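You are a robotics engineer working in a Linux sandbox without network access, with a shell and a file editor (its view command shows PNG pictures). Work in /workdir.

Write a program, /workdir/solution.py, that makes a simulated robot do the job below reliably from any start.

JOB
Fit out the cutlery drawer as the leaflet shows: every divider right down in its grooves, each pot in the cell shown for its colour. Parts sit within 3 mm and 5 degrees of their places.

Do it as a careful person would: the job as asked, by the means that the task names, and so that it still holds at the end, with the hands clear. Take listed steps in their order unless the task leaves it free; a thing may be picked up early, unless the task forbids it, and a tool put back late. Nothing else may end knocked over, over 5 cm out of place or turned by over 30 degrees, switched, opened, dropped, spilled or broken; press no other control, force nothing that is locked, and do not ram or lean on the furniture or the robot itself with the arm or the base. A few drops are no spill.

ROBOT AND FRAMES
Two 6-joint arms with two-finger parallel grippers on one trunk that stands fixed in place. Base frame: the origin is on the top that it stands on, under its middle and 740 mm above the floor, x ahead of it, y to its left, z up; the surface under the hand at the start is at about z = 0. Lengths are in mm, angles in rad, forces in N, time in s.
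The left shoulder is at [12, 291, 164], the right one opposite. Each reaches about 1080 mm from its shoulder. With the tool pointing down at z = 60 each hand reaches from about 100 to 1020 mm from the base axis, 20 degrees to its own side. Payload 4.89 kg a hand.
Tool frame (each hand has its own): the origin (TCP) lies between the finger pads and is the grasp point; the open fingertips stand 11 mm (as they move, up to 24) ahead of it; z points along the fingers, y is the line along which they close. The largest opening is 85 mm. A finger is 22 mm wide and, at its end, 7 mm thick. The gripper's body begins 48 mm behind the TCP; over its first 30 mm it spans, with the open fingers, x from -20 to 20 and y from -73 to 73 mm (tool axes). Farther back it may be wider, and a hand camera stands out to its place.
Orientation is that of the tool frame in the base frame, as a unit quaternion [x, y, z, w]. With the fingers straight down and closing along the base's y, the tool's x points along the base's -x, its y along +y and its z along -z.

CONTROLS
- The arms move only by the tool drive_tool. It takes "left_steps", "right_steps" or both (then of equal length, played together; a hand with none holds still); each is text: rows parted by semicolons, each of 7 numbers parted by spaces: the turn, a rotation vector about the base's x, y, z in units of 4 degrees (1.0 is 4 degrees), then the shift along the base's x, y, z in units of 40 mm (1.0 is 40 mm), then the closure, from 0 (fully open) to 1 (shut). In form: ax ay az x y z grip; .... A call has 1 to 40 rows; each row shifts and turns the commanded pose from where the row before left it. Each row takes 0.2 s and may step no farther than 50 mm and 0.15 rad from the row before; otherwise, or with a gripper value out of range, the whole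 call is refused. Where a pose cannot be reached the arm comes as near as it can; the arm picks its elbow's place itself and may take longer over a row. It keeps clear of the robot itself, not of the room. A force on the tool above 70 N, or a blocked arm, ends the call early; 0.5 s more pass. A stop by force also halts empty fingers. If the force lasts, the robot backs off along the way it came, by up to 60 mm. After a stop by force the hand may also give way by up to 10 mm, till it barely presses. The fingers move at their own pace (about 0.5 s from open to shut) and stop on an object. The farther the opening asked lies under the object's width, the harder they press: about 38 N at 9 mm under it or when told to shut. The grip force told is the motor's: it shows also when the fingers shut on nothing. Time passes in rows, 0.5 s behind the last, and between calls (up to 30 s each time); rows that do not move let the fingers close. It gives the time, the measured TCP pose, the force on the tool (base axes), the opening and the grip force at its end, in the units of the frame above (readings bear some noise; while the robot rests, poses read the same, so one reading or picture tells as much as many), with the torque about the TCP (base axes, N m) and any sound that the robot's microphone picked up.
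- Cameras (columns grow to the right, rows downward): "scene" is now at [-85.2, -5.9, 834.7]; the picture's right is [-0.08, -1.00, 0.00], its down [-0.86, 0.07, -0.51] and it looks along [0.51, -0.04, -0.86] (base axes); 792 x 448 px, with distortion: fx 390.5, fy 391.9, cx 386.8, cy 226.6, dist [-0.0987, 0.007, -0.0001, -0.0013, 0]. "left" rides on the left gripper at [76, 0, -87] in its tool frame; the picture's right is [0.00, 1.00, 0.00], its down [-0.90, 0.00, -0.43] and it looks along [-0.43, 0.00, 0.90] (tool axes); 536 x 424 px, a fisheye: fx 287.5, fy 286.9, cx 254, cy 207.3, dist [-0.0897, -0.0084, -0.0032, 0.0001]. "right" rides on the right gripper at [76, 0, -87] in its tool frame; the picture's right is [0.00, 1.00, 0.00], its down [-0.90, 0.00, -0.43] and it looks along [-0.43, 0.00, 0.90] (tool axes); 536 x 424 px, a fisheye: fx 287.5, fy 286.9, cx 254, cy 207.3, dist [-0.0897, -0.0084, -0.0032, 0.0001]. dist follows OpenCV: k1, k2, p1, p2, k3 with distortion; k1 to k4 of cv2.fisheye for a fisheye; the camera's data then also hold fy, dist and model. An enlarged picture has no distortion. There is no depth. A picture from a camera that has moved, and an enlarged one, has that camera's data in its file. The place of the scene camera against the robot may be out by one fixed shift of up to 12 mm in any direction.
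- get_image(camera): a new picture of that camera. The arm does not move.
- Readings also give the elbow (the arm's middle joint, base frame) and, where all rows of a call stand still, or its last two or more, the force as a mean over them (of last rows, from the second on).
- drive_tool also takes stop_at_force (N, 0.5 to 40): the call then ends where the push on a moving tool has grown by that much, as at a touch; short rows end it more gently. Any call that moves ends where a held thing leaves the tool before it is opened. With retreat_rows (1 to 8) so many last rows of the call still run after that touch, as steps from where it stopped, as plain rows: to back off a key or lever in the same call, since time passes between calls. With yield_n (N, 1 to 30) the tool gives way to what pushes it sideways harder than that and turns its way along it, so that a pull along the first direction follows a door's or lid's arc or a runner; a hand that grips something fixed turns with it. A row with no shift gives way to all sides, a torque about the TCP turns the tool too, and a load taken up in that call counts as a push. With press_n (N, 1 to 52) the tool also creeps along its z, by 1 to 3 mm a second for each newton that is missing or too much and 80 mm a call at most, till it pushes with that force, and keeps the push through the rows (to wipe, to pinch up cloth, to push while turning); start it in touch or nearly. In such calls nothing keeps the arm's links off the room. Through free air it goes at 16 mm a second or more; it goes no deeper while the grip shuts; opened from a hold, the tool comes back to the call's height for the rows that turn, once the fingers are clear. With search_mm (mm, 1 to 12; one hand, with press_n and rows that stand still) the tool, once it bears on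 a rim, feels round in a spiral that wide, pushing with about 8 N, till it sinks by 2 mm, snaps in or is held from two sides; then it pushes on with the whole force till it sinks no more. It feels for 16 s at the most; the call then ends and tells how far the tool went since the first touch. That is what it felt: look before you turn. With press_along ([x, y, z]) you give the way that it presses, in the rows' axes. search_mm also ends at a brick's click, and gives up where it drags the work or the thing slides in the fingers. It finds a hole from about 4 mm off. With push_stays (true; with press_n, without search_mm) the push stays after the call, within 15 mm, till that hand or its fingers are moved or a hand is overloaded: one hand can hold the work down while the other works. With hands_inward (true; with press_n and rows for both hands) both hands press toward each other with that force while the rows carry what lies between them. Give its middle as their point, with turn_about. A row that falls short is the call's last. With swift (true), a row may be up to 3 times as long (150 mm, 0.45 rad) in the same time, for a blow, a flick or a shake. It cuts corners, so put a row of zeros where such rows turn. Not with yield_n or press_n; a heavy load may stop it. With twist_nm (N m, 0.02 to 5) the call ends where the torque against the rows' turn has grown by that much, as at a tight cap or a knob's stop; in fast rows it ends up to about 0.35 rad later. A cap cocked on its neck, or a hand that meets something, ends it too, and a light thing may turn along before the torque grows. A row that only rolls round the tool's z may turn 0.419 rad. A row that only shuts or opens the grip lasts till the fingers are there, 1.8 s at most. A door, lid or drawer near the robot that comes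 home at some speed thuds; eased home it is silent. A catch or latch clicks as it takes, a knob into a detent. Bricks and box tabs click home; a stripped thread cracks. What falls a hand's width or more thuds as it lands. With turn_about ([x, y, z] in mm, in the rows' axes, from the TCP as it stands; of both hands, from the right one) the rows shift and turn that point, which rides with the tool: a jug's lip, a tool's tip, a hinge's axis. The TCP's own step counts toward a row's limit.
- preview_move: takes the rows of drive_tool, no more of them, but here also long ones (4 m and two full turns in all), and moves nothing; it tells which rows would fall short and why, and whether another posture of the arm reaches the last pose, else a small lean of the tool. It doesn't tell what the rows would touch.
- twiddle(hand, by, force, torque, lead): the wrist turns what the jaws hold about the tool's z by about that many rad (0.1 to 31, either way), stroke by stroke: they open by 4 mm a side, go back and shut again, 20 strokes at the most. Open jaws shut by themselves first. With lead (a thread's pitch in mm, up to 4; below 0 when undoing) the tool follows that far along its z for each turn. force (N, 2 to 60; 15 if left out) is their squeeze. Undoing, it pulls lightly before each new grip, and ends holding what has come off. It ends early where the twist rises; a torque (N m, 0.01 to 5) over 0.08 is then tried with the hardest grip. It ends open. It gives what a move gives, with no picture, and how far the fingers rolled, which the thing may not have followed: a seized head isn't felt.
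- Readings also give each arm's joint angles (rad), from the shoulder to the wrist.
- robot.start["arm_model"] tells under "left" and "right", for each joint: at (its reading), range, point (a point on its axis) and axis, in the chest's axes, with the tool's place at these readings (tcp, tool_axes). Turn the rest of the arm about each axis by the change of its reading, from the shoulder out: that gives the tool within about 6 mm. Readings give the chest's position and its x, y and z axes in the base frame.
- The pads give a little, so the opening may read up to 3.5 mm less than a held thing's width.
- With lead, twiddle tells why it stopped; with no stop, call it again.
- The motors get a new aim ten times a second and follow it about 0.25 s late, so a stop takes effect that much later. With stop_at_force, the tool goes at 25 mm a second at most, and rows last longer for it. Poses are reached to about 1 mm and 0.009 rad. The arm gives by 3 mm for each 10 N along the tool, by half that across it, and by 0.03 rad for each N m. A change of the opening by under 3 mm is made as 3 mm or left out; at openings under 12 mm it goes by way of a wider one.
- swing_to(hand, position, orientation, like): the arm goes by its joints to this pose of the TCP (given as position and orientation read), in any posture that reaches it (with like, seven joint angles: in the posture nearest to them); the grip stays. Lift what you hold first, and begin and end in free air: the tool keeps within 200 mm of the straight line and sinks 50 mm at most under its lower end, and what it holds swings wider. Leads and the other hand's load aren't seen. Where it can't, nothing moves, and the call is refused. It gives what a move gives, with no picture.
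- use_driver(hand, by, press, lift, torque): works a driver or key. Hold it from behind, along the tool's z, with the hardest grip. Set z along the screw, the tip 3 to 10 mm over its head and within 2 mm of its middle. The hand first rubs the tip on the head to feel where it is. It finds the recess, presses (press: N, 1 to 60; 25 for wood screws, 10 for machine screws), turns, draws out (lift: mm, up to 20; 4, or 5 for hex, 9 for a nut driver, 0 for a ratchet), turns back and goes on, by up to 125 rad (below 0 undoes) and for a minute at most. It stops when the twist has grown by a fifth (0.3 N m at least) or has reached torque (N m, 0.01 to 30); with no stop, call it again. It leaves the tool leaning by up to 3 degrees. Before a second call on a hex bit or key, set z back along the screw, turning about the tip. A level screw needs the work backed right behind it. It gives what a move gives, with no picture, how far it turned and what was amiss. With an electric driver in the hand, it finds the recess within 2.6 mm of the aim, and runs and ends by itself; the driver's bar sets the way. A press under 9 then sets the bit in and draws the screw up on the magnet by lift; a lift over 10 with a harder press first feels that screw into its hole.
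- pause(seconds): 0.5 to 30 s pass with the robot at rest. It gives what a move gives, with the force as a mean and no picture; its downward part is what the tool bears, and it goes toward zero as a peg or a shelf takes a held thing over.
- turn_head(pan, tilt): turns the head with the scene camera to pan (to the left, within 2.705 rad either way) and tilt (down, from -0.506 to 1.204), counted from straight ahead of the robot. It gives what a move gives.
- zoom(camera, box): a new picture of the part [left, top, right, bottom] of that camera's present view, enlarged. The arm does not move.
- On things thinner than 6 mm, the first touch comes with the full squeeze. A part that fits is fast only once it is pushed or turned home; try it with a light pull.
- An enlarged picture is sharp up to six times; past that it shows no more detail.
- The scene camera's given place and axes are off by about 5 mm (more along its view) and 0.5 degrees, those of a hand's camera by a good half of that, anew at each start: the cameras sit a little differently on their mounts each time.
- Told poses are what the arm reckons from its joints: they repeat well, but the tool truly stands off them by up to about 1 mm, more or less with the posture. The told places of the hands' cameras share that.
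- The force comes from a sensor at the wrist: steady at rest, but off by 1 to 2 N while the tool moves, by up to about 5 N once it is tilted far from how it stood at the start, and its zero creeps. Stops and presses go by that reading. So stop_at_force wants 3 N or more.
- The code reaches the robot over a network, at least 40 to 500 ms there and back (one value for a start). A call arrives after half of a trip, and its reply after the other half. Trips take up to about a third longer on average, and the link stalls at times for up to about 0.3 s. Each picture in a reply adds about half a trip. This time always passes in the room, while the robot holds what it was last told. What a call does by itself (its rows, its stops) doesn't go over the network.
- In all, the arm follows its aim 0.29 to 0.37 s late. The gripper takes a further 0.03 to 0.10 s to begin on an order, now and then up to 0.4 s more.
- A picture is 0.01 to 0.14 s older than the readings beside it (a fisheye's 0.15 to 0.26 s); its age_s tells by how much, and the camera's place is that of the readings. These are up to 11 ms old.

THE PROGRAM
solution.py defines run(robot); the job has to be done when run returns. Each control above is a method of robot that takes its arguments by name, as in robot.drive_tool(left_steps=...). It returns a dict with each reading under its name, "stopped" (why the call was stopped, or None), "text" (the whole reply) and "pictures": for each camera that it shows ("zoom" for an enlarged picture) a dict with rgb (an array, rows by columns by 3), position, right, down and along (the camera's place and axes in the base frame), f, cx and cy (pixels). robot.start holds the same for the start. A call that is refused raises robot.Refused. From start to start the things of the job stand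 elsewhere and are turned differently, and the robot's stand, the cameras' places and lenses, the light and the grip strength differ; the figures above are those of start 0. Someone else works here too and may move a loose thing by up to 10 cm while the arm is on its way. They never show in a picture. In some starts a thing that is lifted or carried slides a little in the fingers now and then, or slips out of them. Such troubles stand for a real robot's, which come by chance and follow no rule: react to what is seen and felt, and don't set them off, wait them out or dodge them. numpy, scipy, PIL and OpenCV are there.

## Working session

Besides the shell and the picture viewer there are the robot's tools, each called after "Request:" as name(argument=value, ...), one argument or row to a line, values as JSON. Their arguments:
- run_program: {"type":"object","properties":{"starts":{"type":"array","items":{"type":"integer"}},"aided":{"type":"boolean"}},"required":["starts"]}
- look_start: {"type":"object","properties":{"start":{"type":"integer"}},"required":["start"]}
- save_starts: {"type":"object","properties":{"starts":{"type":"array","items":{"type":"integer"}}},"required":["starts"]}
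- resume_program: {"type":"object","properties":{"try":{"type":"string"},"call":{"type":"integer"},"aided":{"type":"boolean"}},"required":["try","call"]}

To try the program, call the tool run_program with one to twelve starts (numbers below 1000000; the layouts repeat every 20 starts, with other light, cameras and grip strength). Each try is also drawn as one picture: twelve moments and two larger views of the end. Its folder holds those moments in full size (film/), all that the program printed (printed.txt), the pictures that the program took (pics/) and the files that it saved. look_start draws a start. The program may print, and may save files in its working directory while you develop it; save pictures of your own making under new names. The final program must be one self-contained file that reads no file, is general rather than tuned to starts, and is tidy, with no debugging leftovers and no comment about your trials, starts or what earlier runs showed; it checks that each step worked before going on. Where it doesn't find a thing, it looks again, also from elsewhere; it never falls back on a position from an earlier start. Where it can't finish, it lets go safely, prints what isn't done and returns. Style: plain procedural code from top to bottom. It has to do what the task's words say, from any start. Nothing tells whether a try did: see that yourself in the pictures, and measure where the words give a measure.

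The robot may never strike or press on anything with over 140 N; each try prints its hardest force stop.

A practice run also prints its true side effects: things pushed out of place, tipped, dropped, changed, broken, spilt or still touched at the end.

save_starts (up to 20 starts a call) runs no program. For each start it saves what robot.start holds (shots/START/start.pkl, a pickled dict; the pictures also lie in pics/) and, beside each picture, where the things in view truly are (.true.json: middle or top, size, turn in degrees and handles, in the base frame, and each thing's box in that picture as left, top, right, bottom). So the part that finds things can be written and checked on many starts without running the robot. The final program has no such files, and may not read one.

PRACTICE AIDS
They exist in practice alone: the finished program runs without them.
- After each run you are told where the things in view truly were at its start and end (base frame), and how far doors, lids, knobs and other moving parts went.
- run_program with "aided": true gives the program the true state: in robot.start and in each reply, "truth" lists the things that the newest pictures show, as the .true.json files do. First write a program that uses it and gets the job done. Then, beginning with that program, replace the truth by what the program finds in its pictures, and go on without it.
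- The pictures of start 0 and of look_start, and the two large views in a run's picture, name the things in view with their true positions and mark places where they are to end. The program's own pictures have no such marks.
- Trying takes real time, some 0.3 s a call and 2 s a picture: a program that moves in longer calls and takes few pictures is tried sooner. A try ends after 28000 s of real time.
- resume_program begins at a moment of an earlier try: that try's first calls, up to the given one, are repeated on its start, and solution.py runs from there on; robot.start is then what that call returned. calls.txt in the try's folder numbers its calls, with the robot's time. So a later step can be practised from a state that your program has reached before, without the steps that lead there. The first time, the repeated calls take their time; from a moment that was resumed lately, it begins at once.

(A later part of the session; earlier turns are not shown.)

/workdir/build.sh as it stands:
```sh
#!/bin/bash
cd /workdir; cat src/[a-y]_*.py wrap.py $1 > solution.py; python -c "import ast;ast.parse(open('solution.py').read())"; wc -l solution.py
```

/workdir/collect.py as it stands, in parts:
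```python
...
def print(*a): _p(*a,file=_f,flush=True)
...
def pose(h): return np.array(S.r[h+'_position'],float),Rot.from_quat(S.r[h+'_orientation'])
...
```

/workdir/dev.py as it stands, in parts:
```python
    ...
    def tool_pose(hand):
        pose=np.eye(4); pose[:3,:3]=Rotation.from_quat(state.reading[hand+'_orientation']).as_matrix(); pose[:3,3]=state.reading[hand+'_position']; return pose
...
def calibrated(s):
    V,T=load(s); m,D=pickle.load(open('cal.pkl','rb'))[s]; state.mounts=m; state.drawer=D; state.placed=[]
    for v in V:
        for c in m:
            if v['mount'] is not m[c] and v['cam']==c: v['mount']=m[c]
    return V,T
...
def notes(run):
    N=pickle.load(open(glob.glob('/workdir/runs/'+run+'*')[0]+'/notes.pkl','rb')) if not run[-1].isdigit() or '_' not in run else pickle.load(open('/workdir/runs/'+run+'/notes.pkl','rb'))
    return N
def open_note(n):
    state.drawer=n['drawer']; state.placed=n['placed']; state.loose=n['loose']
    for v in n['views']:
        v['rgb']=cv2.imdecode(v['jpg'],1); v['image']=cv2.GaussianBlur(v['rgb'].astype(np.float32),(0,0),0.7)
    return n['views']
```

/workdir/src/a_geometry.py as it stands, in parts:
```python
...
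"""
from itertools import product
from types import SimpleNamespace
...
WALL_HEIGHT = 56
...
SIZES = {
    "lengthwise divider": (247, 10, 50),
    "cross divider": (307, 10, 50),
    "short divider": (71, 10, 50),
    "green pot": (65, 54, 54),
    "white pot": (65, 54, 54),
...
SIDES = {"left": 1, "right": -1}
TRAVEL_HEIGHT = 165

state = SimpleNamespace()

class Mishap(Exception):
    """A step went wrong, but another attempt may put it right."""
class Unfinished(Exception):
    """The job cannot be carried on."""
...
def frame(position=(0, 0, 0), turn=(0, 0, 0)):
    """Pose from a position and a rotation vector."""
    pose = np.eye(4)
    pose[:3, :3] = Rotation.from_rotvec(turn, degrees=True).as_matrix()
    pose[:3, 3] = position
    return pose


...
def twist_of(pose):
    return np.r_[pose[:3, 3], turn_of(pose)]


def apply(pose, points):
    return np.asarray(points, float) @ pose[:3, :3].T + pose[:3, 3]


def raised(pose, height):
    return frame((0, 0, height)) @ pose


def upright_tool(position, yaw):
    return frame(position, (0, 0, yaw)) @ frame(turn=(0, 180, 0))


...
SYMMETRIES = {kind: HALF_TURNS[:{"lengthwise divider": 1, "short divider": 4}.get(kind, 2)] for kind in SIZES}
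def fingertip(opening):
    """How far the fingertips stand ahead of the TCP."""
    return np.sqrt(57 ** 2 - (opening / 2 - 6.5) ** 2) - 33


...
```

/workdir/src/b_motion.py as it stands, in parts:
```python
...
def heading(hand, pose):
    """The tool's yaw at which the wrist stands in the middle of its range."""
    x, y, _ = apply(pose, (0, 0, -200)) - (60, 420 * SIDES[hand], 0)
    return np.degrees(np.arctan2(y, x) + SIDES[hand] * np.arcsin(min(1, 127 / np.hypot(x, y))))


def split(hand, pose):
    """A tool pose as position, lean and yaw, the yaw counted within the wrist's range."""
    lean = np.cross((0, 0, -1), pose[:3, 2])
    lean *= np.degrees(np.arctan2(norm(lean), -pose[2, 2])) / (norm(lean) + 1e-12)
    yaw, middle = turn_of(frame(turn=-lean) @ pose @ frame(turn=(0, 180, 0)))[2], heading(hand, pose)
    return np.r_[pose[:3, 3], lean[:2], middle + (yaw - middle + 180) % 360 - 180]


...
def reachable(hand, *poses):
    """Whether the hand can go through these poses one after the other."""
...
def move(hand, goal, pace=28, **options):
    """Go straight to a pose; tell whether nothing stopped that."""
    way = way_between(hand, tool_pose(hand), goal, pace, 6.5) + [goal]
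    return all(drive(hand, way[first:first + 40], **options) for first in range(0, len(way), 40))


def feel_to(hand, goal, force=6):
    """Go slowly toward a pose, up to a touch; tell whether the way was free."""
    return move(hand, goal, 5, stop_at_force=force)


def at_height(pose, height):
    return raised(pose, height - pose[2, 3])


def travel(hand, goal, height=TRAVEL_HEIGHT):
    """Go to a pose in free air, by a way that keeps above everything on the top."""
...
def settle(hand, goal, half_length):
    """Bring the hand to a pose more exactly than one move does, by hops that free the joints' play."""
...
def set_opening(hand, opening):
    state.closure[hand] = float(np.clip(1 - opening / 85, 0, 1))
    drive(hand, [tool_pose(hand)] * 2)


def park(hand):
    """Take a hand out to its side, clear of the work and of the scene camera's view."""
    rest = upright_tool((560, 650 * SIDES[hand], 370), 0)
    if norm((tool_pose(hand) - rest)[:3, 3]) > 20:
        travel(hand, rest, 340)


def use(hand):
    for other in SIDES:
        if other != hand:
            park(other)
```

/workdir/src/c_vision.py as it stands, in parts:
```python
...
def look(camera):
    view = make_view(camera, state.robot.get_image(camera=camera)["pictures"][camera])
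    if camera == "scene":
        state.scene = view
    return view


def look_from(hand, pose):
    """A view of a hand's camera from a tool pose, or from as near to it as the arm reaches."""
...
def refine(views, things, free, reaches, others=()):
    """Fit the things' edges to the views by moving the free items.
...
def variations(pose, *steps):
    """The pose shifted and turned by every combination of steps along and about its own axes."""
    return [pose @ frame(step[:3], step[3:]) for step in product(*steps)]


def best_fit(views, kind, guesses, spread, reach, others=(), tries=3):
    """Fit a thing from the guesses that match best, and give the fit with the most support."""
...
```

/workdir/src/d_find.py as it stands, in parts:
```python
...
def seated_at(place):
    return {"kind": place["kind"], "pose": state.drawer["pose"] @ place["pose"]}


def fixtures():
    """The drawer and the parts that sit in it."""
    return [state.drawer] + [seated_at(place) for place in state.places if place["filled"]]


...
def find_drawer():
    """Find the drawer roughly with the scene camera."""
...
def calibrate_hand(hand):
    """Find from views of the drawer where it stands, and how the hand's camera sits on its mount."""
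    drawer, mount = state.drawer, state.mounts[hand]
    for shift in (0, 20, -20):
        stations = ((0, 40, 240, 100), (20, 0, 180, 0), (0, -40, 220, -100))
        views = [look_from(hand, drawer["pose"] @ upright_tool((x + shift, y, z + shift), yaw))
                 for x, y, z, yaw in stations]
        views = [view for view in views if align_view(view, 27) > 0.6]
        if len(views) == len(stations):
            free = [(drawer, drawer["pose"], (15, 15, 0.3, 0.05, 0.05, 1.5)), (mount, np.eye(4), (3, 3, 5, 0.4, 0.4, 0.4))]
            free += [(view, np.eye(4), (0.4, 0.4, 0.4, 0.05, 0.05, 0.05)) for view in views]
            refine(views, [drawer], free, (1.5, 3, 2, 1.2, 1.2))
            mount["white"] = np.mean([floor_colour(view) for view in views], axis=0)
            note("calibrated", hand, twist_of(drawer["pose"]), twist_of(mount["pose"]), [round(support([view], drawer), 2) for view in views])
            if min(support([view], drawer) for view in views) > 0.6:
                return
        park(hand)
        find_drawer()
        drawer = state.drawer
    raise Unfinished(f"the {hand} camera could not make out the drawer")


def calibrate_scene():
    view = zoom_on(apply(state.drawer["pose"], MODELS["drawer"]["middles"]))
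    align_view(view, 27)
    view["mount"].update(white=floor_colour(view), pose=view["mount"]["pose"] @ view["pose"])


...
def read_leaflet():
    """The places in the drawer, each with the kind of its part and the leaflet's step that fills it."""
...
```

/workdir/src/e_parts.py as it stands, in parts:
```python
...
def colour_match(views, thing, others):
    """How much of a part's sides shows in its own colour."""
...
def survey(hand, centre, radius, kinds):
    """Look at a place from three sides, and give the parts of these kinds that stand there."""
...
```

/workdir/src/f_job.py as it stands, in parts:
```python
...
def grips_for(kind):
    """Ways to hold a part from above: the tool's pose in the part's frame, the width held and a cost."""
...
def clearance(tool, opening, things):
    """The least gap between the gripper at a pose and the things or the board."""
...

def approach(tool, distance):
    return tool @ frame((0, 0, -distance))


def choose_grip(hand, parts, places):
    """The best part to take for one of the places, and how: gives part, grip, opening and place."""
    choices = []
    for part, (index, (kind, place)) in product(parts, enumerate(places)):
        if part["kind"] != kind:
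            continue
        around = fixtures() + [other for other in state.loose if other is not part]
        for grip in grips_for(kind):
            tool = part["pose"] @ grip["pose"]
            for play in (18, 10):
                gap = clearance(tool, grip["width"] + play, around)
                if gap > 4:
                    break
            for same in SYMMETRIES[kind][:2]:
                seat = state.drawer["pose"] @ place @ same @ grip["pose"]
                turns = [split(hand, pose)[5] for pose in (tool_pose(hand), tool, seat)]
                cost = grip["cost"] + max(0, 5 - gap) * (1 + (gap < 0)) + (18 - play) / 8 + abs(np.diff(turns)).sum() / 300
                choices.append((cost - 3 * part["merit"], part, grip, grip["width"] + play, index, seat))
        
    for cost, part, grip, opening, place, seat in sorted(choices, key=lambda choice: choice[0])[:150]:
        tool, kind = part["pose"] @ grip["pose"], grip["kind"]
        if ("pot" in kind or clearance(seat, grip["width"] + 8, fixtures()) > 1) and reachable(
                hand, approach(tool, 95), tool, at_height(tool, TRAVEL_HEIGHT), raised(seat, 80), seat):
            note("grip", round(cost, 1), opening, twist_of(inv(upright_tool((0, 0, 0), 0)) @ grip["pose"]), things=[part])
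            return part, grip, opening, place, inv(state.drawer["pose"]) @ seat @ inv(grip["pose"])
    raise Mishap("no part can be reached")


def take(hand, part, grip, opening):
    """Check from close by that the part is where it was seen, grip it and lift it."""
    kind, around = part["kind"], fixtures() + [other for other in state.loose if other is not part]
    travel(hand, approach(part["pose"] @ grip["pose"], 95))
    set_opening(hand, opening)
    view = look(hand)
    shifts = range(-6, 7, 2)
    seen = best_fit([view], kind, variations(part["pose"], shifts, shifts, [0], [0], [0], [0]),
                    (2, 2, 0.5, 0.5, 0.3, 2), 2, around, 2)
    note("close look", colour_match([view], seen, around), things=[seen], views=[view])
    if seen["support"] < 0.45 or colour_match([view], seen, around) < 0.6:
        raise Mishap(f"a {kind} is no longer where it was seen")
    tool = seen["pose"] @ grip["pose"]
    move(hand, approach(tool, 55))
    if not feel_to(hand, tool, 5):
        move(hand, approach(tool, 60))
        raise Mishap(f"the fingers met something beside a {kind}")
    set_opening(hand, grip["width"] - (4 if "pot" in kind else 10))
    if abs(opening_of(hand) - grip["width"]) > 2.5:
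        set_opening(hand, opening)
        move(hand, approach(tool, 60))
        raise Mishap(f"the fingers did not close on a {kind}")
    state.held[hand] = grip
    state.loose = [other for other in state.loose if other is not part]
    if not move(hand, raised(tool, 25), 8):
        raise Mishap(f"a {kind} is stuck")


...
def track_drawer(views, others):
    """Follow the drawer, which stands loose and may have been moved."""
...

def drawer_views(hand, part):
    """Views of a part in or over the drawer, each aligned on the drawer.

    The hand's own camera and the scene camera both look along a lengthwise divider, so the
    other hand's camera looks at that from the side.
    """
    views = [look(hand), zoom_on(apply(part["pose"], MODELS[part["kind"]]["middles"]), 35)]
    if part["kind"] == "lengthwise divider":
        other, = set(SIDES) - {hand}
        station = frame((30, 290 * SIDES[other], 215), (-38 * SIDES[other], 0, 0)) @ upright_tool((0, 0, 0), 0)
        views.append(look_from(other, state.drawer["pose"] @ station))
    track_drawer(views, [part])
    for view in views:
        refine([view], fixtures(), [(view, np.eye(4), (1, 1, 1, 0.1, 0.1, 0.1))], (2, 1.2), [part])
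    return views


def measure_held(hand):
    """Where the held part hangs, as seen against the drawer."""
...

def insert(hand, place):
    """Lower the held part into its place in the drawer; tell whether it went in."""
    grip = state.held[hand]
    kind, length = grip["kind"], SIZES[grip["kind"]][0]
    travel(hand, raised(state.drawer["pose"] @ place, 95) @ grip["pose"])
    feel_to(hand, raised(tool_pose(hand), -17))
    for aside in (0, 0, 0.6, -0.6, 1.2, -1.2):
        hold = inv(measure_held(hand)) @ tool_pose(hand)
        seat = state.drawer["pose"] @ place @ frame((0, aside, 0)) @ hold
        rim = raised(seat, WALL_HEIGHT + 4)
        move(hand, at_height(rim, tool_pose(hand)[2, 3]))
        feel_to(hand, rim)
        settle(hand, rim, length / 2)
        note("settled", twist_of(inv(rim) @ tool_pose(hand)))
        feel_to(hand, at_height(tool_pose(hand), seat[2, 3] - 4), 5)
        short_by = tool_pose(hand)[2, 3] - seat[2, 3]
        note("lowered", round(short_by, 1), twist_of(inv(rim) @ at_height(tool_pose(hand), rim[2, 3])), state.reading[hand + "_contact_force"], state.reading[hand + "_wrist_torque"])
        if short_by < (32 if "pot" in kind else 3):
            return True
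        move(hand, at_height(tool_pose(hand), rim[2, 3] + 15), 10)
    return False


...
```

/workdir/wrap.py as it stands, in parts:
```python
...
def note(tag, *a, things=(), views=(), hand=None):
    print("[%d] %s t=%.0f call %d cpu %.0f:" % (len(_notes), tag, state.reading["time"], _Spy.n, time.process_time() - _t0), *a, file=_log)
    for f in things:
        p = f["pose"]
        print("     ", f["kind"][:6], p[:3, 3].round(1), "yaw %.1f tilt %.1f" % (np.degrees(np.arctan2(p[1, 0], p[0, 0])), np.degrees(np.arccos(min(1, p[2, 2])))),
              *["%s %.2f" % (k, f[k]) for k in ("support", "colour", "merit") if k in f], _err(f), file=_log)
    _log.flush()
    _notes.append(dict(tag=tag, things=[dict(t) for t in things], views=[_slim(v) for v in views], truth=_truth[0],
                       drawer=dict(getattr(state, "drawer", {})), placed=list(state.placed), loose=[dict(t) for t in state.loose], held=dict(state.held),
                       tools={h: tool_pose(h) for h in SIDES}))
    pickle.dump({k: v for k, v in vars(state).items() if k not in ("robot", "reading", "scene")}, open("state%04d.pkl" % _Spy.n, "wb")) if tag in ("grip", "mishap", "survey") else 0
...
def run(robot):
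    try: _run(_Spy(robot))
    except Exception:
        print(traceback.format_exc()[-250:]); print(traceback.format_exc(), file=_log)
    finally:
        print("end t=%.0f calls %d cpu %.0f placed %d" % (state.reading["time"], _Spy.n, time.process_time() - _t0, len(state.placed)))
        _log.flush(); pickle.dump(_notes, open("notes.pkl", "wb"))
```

View /workdir/v/a.png

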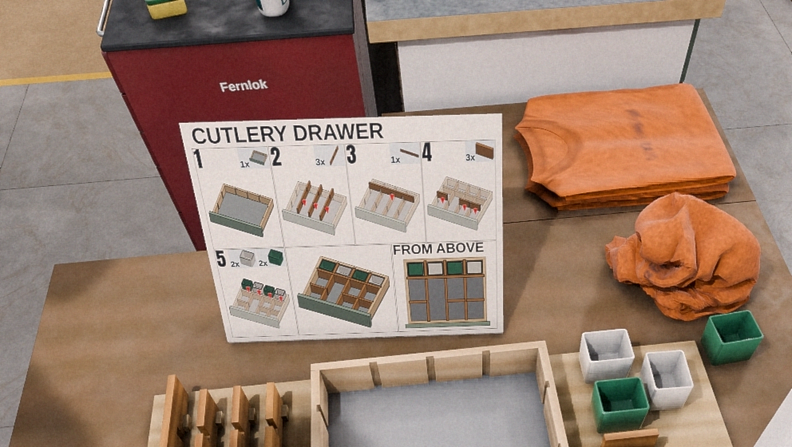

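```bash
cd /workdir && python - <<'EOF'
s=open('src/f_job.py').read()
a=s.index('def choose_grip'); b=s.index('def take(')
s=s[:a]+'''def choose_grip(hand, places):
    """The best loose part to take for one of the places, and how: gives part, grip, opening, place and target."""
    choices = []
    for part, place in product(state.loose, places):
        if part["kind"] != place["kind"]:
            continue
        for grip in grips_for(part["kind"]):
            tool = part["pose"] @ grip["pose"]
            for play in (18, 10):
                gap = clearance(tool, grip["width"] + play, around(part))
                if gap > 4:
                    break
            for same in SYMMETRIES[part["kind"]][:2]:
                seat = seated_at(place)["pose"] @ same @ grip["pose"]
                turns = [split(hand, pose)[5] for pose in (tool_pose(hand), tool, seat)]
                cost = grip["cost"] + max(0, 5 - gap) * (1 + (gap < 0)) + (18 - play) / 8 + abs(np.diff(turns)).sum() / 300
                choices.append((cost - 3 * part["merit"], part, grip, grip["width"] + play, place, same))
    for cost, part, grip, opening, place, same in sorted(choices, key=lambda choice: choice[0])[:150]:
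        tool, seat = part["pose"] @ grip["pose"], seated_at(place)["pose"] @ same @ grip["pose"]
        if ("pot" in part["kind"] or clearance(seat, grip["width"] + 8, fixtures()) > 1) and reachable(
                hand, approach(tool, 95), tool, at_height(tool, TRAVEL_HEIGHT), raised(seat, 80), seat):
            note("grip", round(cost, 1), opening, twist_of(inv(upright_tool((0, 0, 0), 0)) @ grip["pose"]), things=[part])
            return part, grip, opening, place, place["pose"] @ same
    return None


'''+s[b:]
s=s.replace('''def approach(tool, distance):''','''def around(part):
    """All known things but this part."""
    return fixtures() + [other for other in state.loose if other is not part]


def approach(tool, distance):''')
s=s.replace('''    kind, around = part["kind"], fixtures() + [other for other in state.loose if other is not part]
''','''    kind, others = part["kind"], around(part)
    state.astray = part["pose"][:3, 3]
''').replace('(2, 2, 0.5, 0.5, 0.3, 2), 2, around, 2)','(2, 2, 0.5, 0.5, 0.3, 2), 2, others, 2)').replace('colour_match([view], seen, around)','colour_match([view], seen, others)')
s=s.replace('''    state.held[hand] = grip
''','''    state.held[hand], state.astray = dict(grip, origin=seen["pose"]), None
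''')
a=s.index('def insert(');
s=s[:a]+'''def insert(hand, target):
    """Lower the held part into the drawer; where it meets something, lift it, look and aim anew."""
    grip = state.held[hand]
    kind = grip["kind"]
    travel(hand, raised(state.drawer["pose"] @ target, 95) @ grip["pose"])
    feel_to(hand, raised(tool_pose(hand), -17))
    for aside, force in ((0, 5), (0, 7), (0.6, 9), (-0.6, 9), (1.2, 9), (-1.2, 9), (0, 12)):
        hold = inv(measure_held(hand)) @ tool_pose(hand)
        seat = state.drawer["pose"] @ target @ frame((0, aside, 0)) @ hold
        rim = raised(seat, WALL_HEIGHT + 4)
        move(hand, at_height(rim, tool_pose(hand)[2, 3]))
        feel_to(hand, rim)
        settle(hand, rim, SIZES[kind][0] / 2)
        note("settled", twist_of(inv(rim) @ tool_pose(hand)))
        feel_to(hand, at_height(tool_pose(hand), seat[2, 3] - 4), force)
        short_by = tool_pose(hand)[2, 3] - seat[2, 3]
        note("lowered", round(short_by, 1), twist_of(inv(rim) @ at_height(tool_pose(hand), rim[2, 3])), state.reading[hand + "_contact_force"], state.reading[hand + "_wrist_torque"])
        if short_by < (32 if "pot" in kind else 3):  # fingers round a pot stop on the cell's rim
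            return
        move(hand, at_height(tool_pose(hand), rim[2, 3] + 15), 10)
    raise Mishap(f"a {kind} does not go into its place")


def release(hand):
    grip = state.held.pop(hand)
    set_opening(hand, grip["width"] + 14)
    move(hand, approach(tool_pose(hand), 50), 15)


def put_down(hand):
    """Set the held part down where it was taken, or else where the hand is."""
    grip = state.held[hand]
    with suppress(Mishap):
        travel(hand, raised(grip["origin"] @ grip["pose"], 60))
    with suppress(Mishap):
        feel_to(hand, at_height(tool_pose(hand), 25))
        state.astray = tool_pose(hand)[:3, 3]
        release(hand)


# ---------------------------------------------------------------- checking

def judge(views, place):
    """Whether the views show a part right down in a place, and the best fit of one at any height there."""
    kind, target = place["kind"], seated_at(place)["pose"]
    others = [state.drawer] + [seated_at(other) for other in state.places if other["filled"] and other is not place]
    pitches = np.arange(-3, 4) * 250 / SIZES[kind][0]
    seen = best_fit(views, kind, variations(target, [0], [0], range(0, 61, 2), [0], pitches, [0]),
                    (1.5, 1, 3, 1, 2, 1), 2, others, 4)
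    down = best_fit(views, kind, variations(target, (-1, 0, 1), (-1, 0, 1), [0], [0], [0], [0]),
                    (1, 1, 0.2, 0.2, 0.05, 1), 1.2, others, 2)
    note("seated", "%.2f %.2f %.2f" % (down["support"], seen["support"], colour_match(views, down, others)), kind, twist_of(inv(target) @ seen["pose"]))
    return down["support"] > max(0.55, seen["support"] - 0.06) and colour_match(views, down, others) > 0.6, seen


def press_down(hand, place):
    """Press on the top of a part in its place; tell whether it is felt to be right down."""
    length, width, height = SIZES[place["kind"]]
    gaps = []
    for along in (-0.36, 0.36) if length > 100 else (0,):
        top, opening = seated_at(place)["pose"] @ frame((along * length, 0, height / 2)), max(0, width - 15)
        tools = [top @ upright_tool((0, 0, fingertip(opening)), yaw) for yaw in (0, 180)]
        tool = min(tools, key=lambda tool: abs(split(hand, tool)[5] - heading(hand, tool)))
        travel(hand, raised(tool, 70))
        set_opening(hand, opening)
        feel_to(hand, raised(tool, -7), 12)
        gaps.append(tool_pose(hand)[2, 3] - tool[2, 3])
        move(hand, raised(tool, 70))
    note("pressed", np.round(gaps, 1))
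    return -4.5 < min(gaps) and max(gaps) < 1.5


def confirm(hand, place):
    """Check that a part sits in its place, by sight and in doubt by touch."""
    state.astray = seated_at(place)["pose"][:3, 3]
    travel(hand, at_height(tool_pose(hand), 190))
    views = drawer_views(hand, seated_at(place))
    is_down, seen = judge(views, place)
    note("inspect", twist_of(inv(seated_at(place)["pose"]) @ seen["pose"]), things=[seen], views=views)
    if not is_down and not (seen["support"] > 0.5 and press_down(hand, place)):
        raise Mishap(f"a {place['kind']} does not sit in its place")
    place["filled"], state.astray = True, None


def check_all(hand):
    """Look over the whole drawer once more, and check again each part that is in doubt."""
    use(hand)
    set_opening(hand, 85)
    views = [look_from(hand, state.drawer["pose"] @ upright_tool(position, yaw)) for position, yaw in STATIONS]
    track_drawer(views, [])
    align_on_fixtures(views, [])
    note("final", views=views)
    for place in [place for place in state.places if not judge(views, place)[0]]:
        place["filled"] = False
        travel(hand, upright_tool(seated_at(place)["pose"][:3, 3] + (0, 0, 145), 0))
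        confirm(hand, place)


# ---------------------------------------------------------------- the job

def find_loose(places):
    """Search for parts for these places: where one went astray, beside the drawer, then all round it."""
    is_long = SIZES[places[0]["kind"]][0] > 100
    kinds = [kind for kind in SIZES if (SIZES[kind][0] > 100) == is_long
             and any(place["kind"] == kind and not place["filled"] for place in state.places)]
    side = 1 if is_long else -1
    zones = [(-10, 285 * side), (80, 400 * side), (0, 0), (-200, 250 * side), (-10, -285 * side), (-200, -250 * side)]
    centres = list(apply(state.drawer["pose"], np.c_[zones, np.zeros(len(zones))]))
    for centre in centres if state.astray is None else [state.astray, *centres]:
        state.hand = "left" if centre[1] > state.drawer["pose"][1, 3] else "right"
        state.loose = survey(state.hand, centre, 200, kinds)
        if any(part["kind"] == place["kind"] for part in state.loose for place in places):
            return
    raise Mishap(f"no {places[0]['kind']} was found")


def fill_one(places):
    """Take one part to one of these places."""
    if not any(part["kind"] == place["kind"] for part in state.loose for place in places):
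        find_loose(places)
    for hand in sorted(SIDES, key=lambda hand: hand != state.hand):
        use(hand)
        if choice := choose_grip(hand, places):
            part, grip, opening, place, target = choice
            take(hand, part, grip, opening)
            insert(hand, target)
            release(hand)
            confirm(hand, place)
            return
    raise Mishap(f"no {places[0]['kind']} can be reached")


def get_ready():
    """Find the drawer, read the leaflet and correct the cameras' places."""
    for hand in SIDES:
        park(hand)
    find_drawer()
    calibrate_scene()
    state.places = read_leaflet()
    for hand in ("right", "left"):
        use(hand)
        calibrate_hand(hand)
    park("left")
    calibrate_scene()


def fit_out():
    """Fill the places in the order of the leaflet's steps, starting afresh after each mishap."""
    mishaps = 0
    while mishaps < 6:
        try:
            empty = [place for place in state.places if not place["filled"]]
            if not empty:
                check_all(state.hand)
                return
            fill_one([place for place in empty if place["step"] == empty[0]["step"]])
            mishaps = 0
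        except (Mishap, state.robot.Refused) as mishap:
            print(f"Trying again: {mishap}.")
            note("mishap", mishap, views=[look("scene")])
            mishaps, state.loose = mishaps + 1, []
            for hand in list(state.held):
                put_down(hand)
            if "found" in str(mishap): break
    raise Unfinished("too many attempts failed in a row")


def run(robot):
    vars(state).update(robot=robot, reading=robot.start, closure=dict.fromkeys(SIDES, 0), hand="left",
                       held={}, places=[], loose=[], astray=None,
                       mounts={camera: {"pose": np.eye(4), "white": np.ones(3)} for camera in ("scene", *SIDES)})
    try:
        get_ready()
        fit_out()
        print("The drawer is fitted out.")
    except (Mishap, Unfinished, robot.Refused) as reason:
        missing = [place["kind"] for place in state.places if not place["filled"]]
        print(f"Not done: {reason}. Still to fit: {', '.join(missing) or 'not known'}.")
    for hand in SIDES:
        with suppress(Mishap, robot.Refused):
            park(hand)
'''
s=s.replace('''    track_drawer(views, [part])
    for view in views:
        refine([view], fixtures(), [(view, np.eye(4), (1, 1, 1, 0.1, 0.1, 0.1))], (2, 1.2), [part])
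    return views
''','''    track_drawer(views, [part])
    align_on_fixtures(views, [part])
    return views
''').replace('''def drawer_views(''','''def align_on_fixtures(views, others):
    for view in views:
        refine([view], fixtures(), [(view, np.eye(4), (1, 1, 1, 0.1, 0.1, 0.1))], (2, 1.2), others)


def drawer_views(''')
open('src/f_job.py','w').write(s)
def sub(f,a,b,n=1):
    s=open(f).read(); assert s.count(a)>=1,(f,a); open(f,'w').write(s.replace(a,b))
sub('src/a_geometry.py','from itertools','from contextlib import suppress\nfrom itertools')
sub('src/a_geometry.py','TRAVEL_HEIGHT = 165\n','TRAVEL_HEIGHT = 165\nSTATIONS = (((0, 40, 240), 100), ((20, 0, 180), 0), ((0, -40, 220), -100))  # for views of the drawer\n')
sub('src/d_find.py','''        stations = ((0, 40, 240, 100), (20, 0, 180, 0), (0, -40, 220, -100))
        views = [look_from(hand, drawer["pose"] @ upright_tool((x + shift, y, z + shift), yaw))
                 for x, y, z, yaw in stations]
''','''        views = [look_from(hand, drawer["pose"] @ frame((shift, 0, shift)) @ upright_tool(position, yaw))
                 for position, yaw in STATIONS]
''')
sub('src/d_find.py','len(stations)','len(STATIONS)')
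sub('wrap.py','placed=list(state.placed)','places=[dict(p) for p in state.places], astray=state.astray')
sub('wrap.py','len(state.placed)','sum(p["filled"] for p in state.places)')
sub('dev.py',"state.placed=[]","state.places=[]")
sub('dev.py',"state.placed=n['placed']","state.places=n['places'] if 'places' in n else [dict(kind=k,pose=p,filled=True) for k,p in n['placed']]")
EOF
cat > t12.py <<'EOF'
from dev import *
import dev
# seated hypothesis on filled and empty places in old inspect views
def note(tag,*a,**k):
    dev.last=a
dev.note=note
for run in sys.argv[1:]:
    N=notes(run); full=[n for n in N if n['tag']=='inspect']
    allp=[dict(kind=k,pose=p,filled=False) for k,p in full[-1]['placed']]
    for i,n in enumerate(full[:-1]):
        V=open_note(n); state.places=[dict(p,filled=j<=i) for j,p in enumerate(allp)]
        out=[]
        for j in (i,i+1):
            if j<len(allp): ok,seen=judge(V,state.places[j]); out.append('%s %s %s'%(allp[j]['kind'][:5],dev.last[0],ok))
        print(' | '.join(out))
EOF
python t12.py 018_start21 018_start24 018_start38
```

```text
lengt 0.81 0.81 0.89 True | lengt 0.09 0.18 0.10 False
lengt 0.84 0.86 0.90 True | lengt 0.11 0.21 0.16 False
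lengt 0.80 0.81 0.91 True | cross 0.30 0.35 0.40 False
cross 0.80 0.81 0.92 True | short 0.17 0.33 0.27 False
short 0.82 0.84 0.93 True | short 0.23 0.18 0.04 False
short 0.85 0.87 0.87 True | short 0.21 0.35 0.20 False
short 0.84 0.85 0.87 True | green 0.00 0.00 0.50 False
green 0.78 0.69 0.86 True | white 0.47 0.59 0.25 False
white 0.81 0.82 0.99 True | white 0.42 0.47 0.23 False
white 0.75 0.76 0.99 True
lengt 0.81 0.83 0.88 True | lengt 0.05 0.12 0.08 False
lengt 0.78 0.78 0.89 True | lengt 0.10 0.18 0.16 False
lengt 0.75 0.75 0.91 True | cross 0.28 0.37 0.55 False
cross 0.82 0.83 0.91 True | short 0.17 0.26 0.29 False
short 0.83 0.84 0.95 True | short 0.23 0.30 0.61 False
short 0.87 0.86 0.96 True | short 0.24 0.30 0.29 False
short 0.86 0.86 0.89 True | green 0.00 0.00 0.50 False
green 0.72 0.75 0.93 True | green 0.34 0.42 0.03 False
green 0.71 0.71 0.99 True | white 0.34 0.44 0.30 False
white 0.77 0.77 0.96 True
lengt 0.82 0.83 0.90 True | lengt 0.07 0.12 0.12 False
lengt 0.76 0.80 0.92 True | lengt 0.12 0.23 0.19 False
lengt 0.76 0.77 0.93 True | cross 0.27 0.39 0.42 False
cross 0.84 0.85 0.91 True | short 0.17 0.30 0.20 False
short 0.83 0.84 0.92 True | short 0.25 0.43 0.35 False
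short 0.85 0.86 0.94 True | short 0.34 0.39 0.35 False
short 0.86 0.86 0.92 True | green 0.00 0.00 0.50 False
green 0.76 0.76 0.99 True | white 0.43 0.42 0.19 False
white 0.77 0.78 0.98 True | green 0.37 0.51 0.03 False
green 0.66 0.69 0.88 True
```

```bash
cd /workdir && ./build.sh && cat > summ.py <<'EOF'
import sys,re,glob,numpy as np
for d in sorted(sum([glob.glob('runs/'+a+'*') for a in sys.argv[1:]],[])):
    L=open(d+'/log.txt').read().split('\n'); low=[]; out=[]; sup={'close':[], 'held':[]}; slid=[]
    for i,l in enumerate(L):
        m=re.match(r'\[(\d+)\] (\w+)',l)
        if l.startswith('   !'): out.append(re.sub(r'; the commanded pose.*one','',l)[:170])
        if 'Error' in l or 'Unfinished' in l: out.append(l[:170])
        if not m: continue
        n,tag=m.groups(); rest=l.split(':',1)[1]
        try: arr=[np.array(a.replace(',',' ').split(),float) for a in re.findall(r'\[([-\d\s.,e]+)\]',rest)]
        except ValueError: continue
        if tag=='lowered' and not (abs(float(rest.split()[0]))<2 or 17<float(rest.split()[0])<26 and 'pot' in last): low.append(n+':'+rest.split()[0])
        if tag=='held': last='pot' if L[i+1].split()[0] in('green','white') else ''
        if tag in sup: sup[tag].append(float(re.search(r'support ([\d.]+)',L[i+1]).group(1)))
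        if tag=='held' and (abs(arr[1][:3]).max()>4 or abs(arr[1][3:]).max()>3): slid.append('%s:%s%s'%(n,L[i+1].split()[0],arr[1].round().astype(int).tolist()))
        if tag=='seated' and float(rest.split()[0])<max(0.55,float(rest.split()[1])-0.06): out.append(l[:130])
        if tag in('mishap','lost','pressed','handed','fallen') or 'moved' in l: out.append(l[:150])
        if tag=='grip' and float(rest.split()[0])>1.5: out.append(l[:150])
    print(d[5:],'low',' '.join(low),'| min',*['%s %.2f'%(k,min(v)) for k,v in sup.items() if v], *(['slid']+slid)*bool(slid))
    for o in out[:14]: print('   ',o)
EOF
```

```text
1162 solution.py
```

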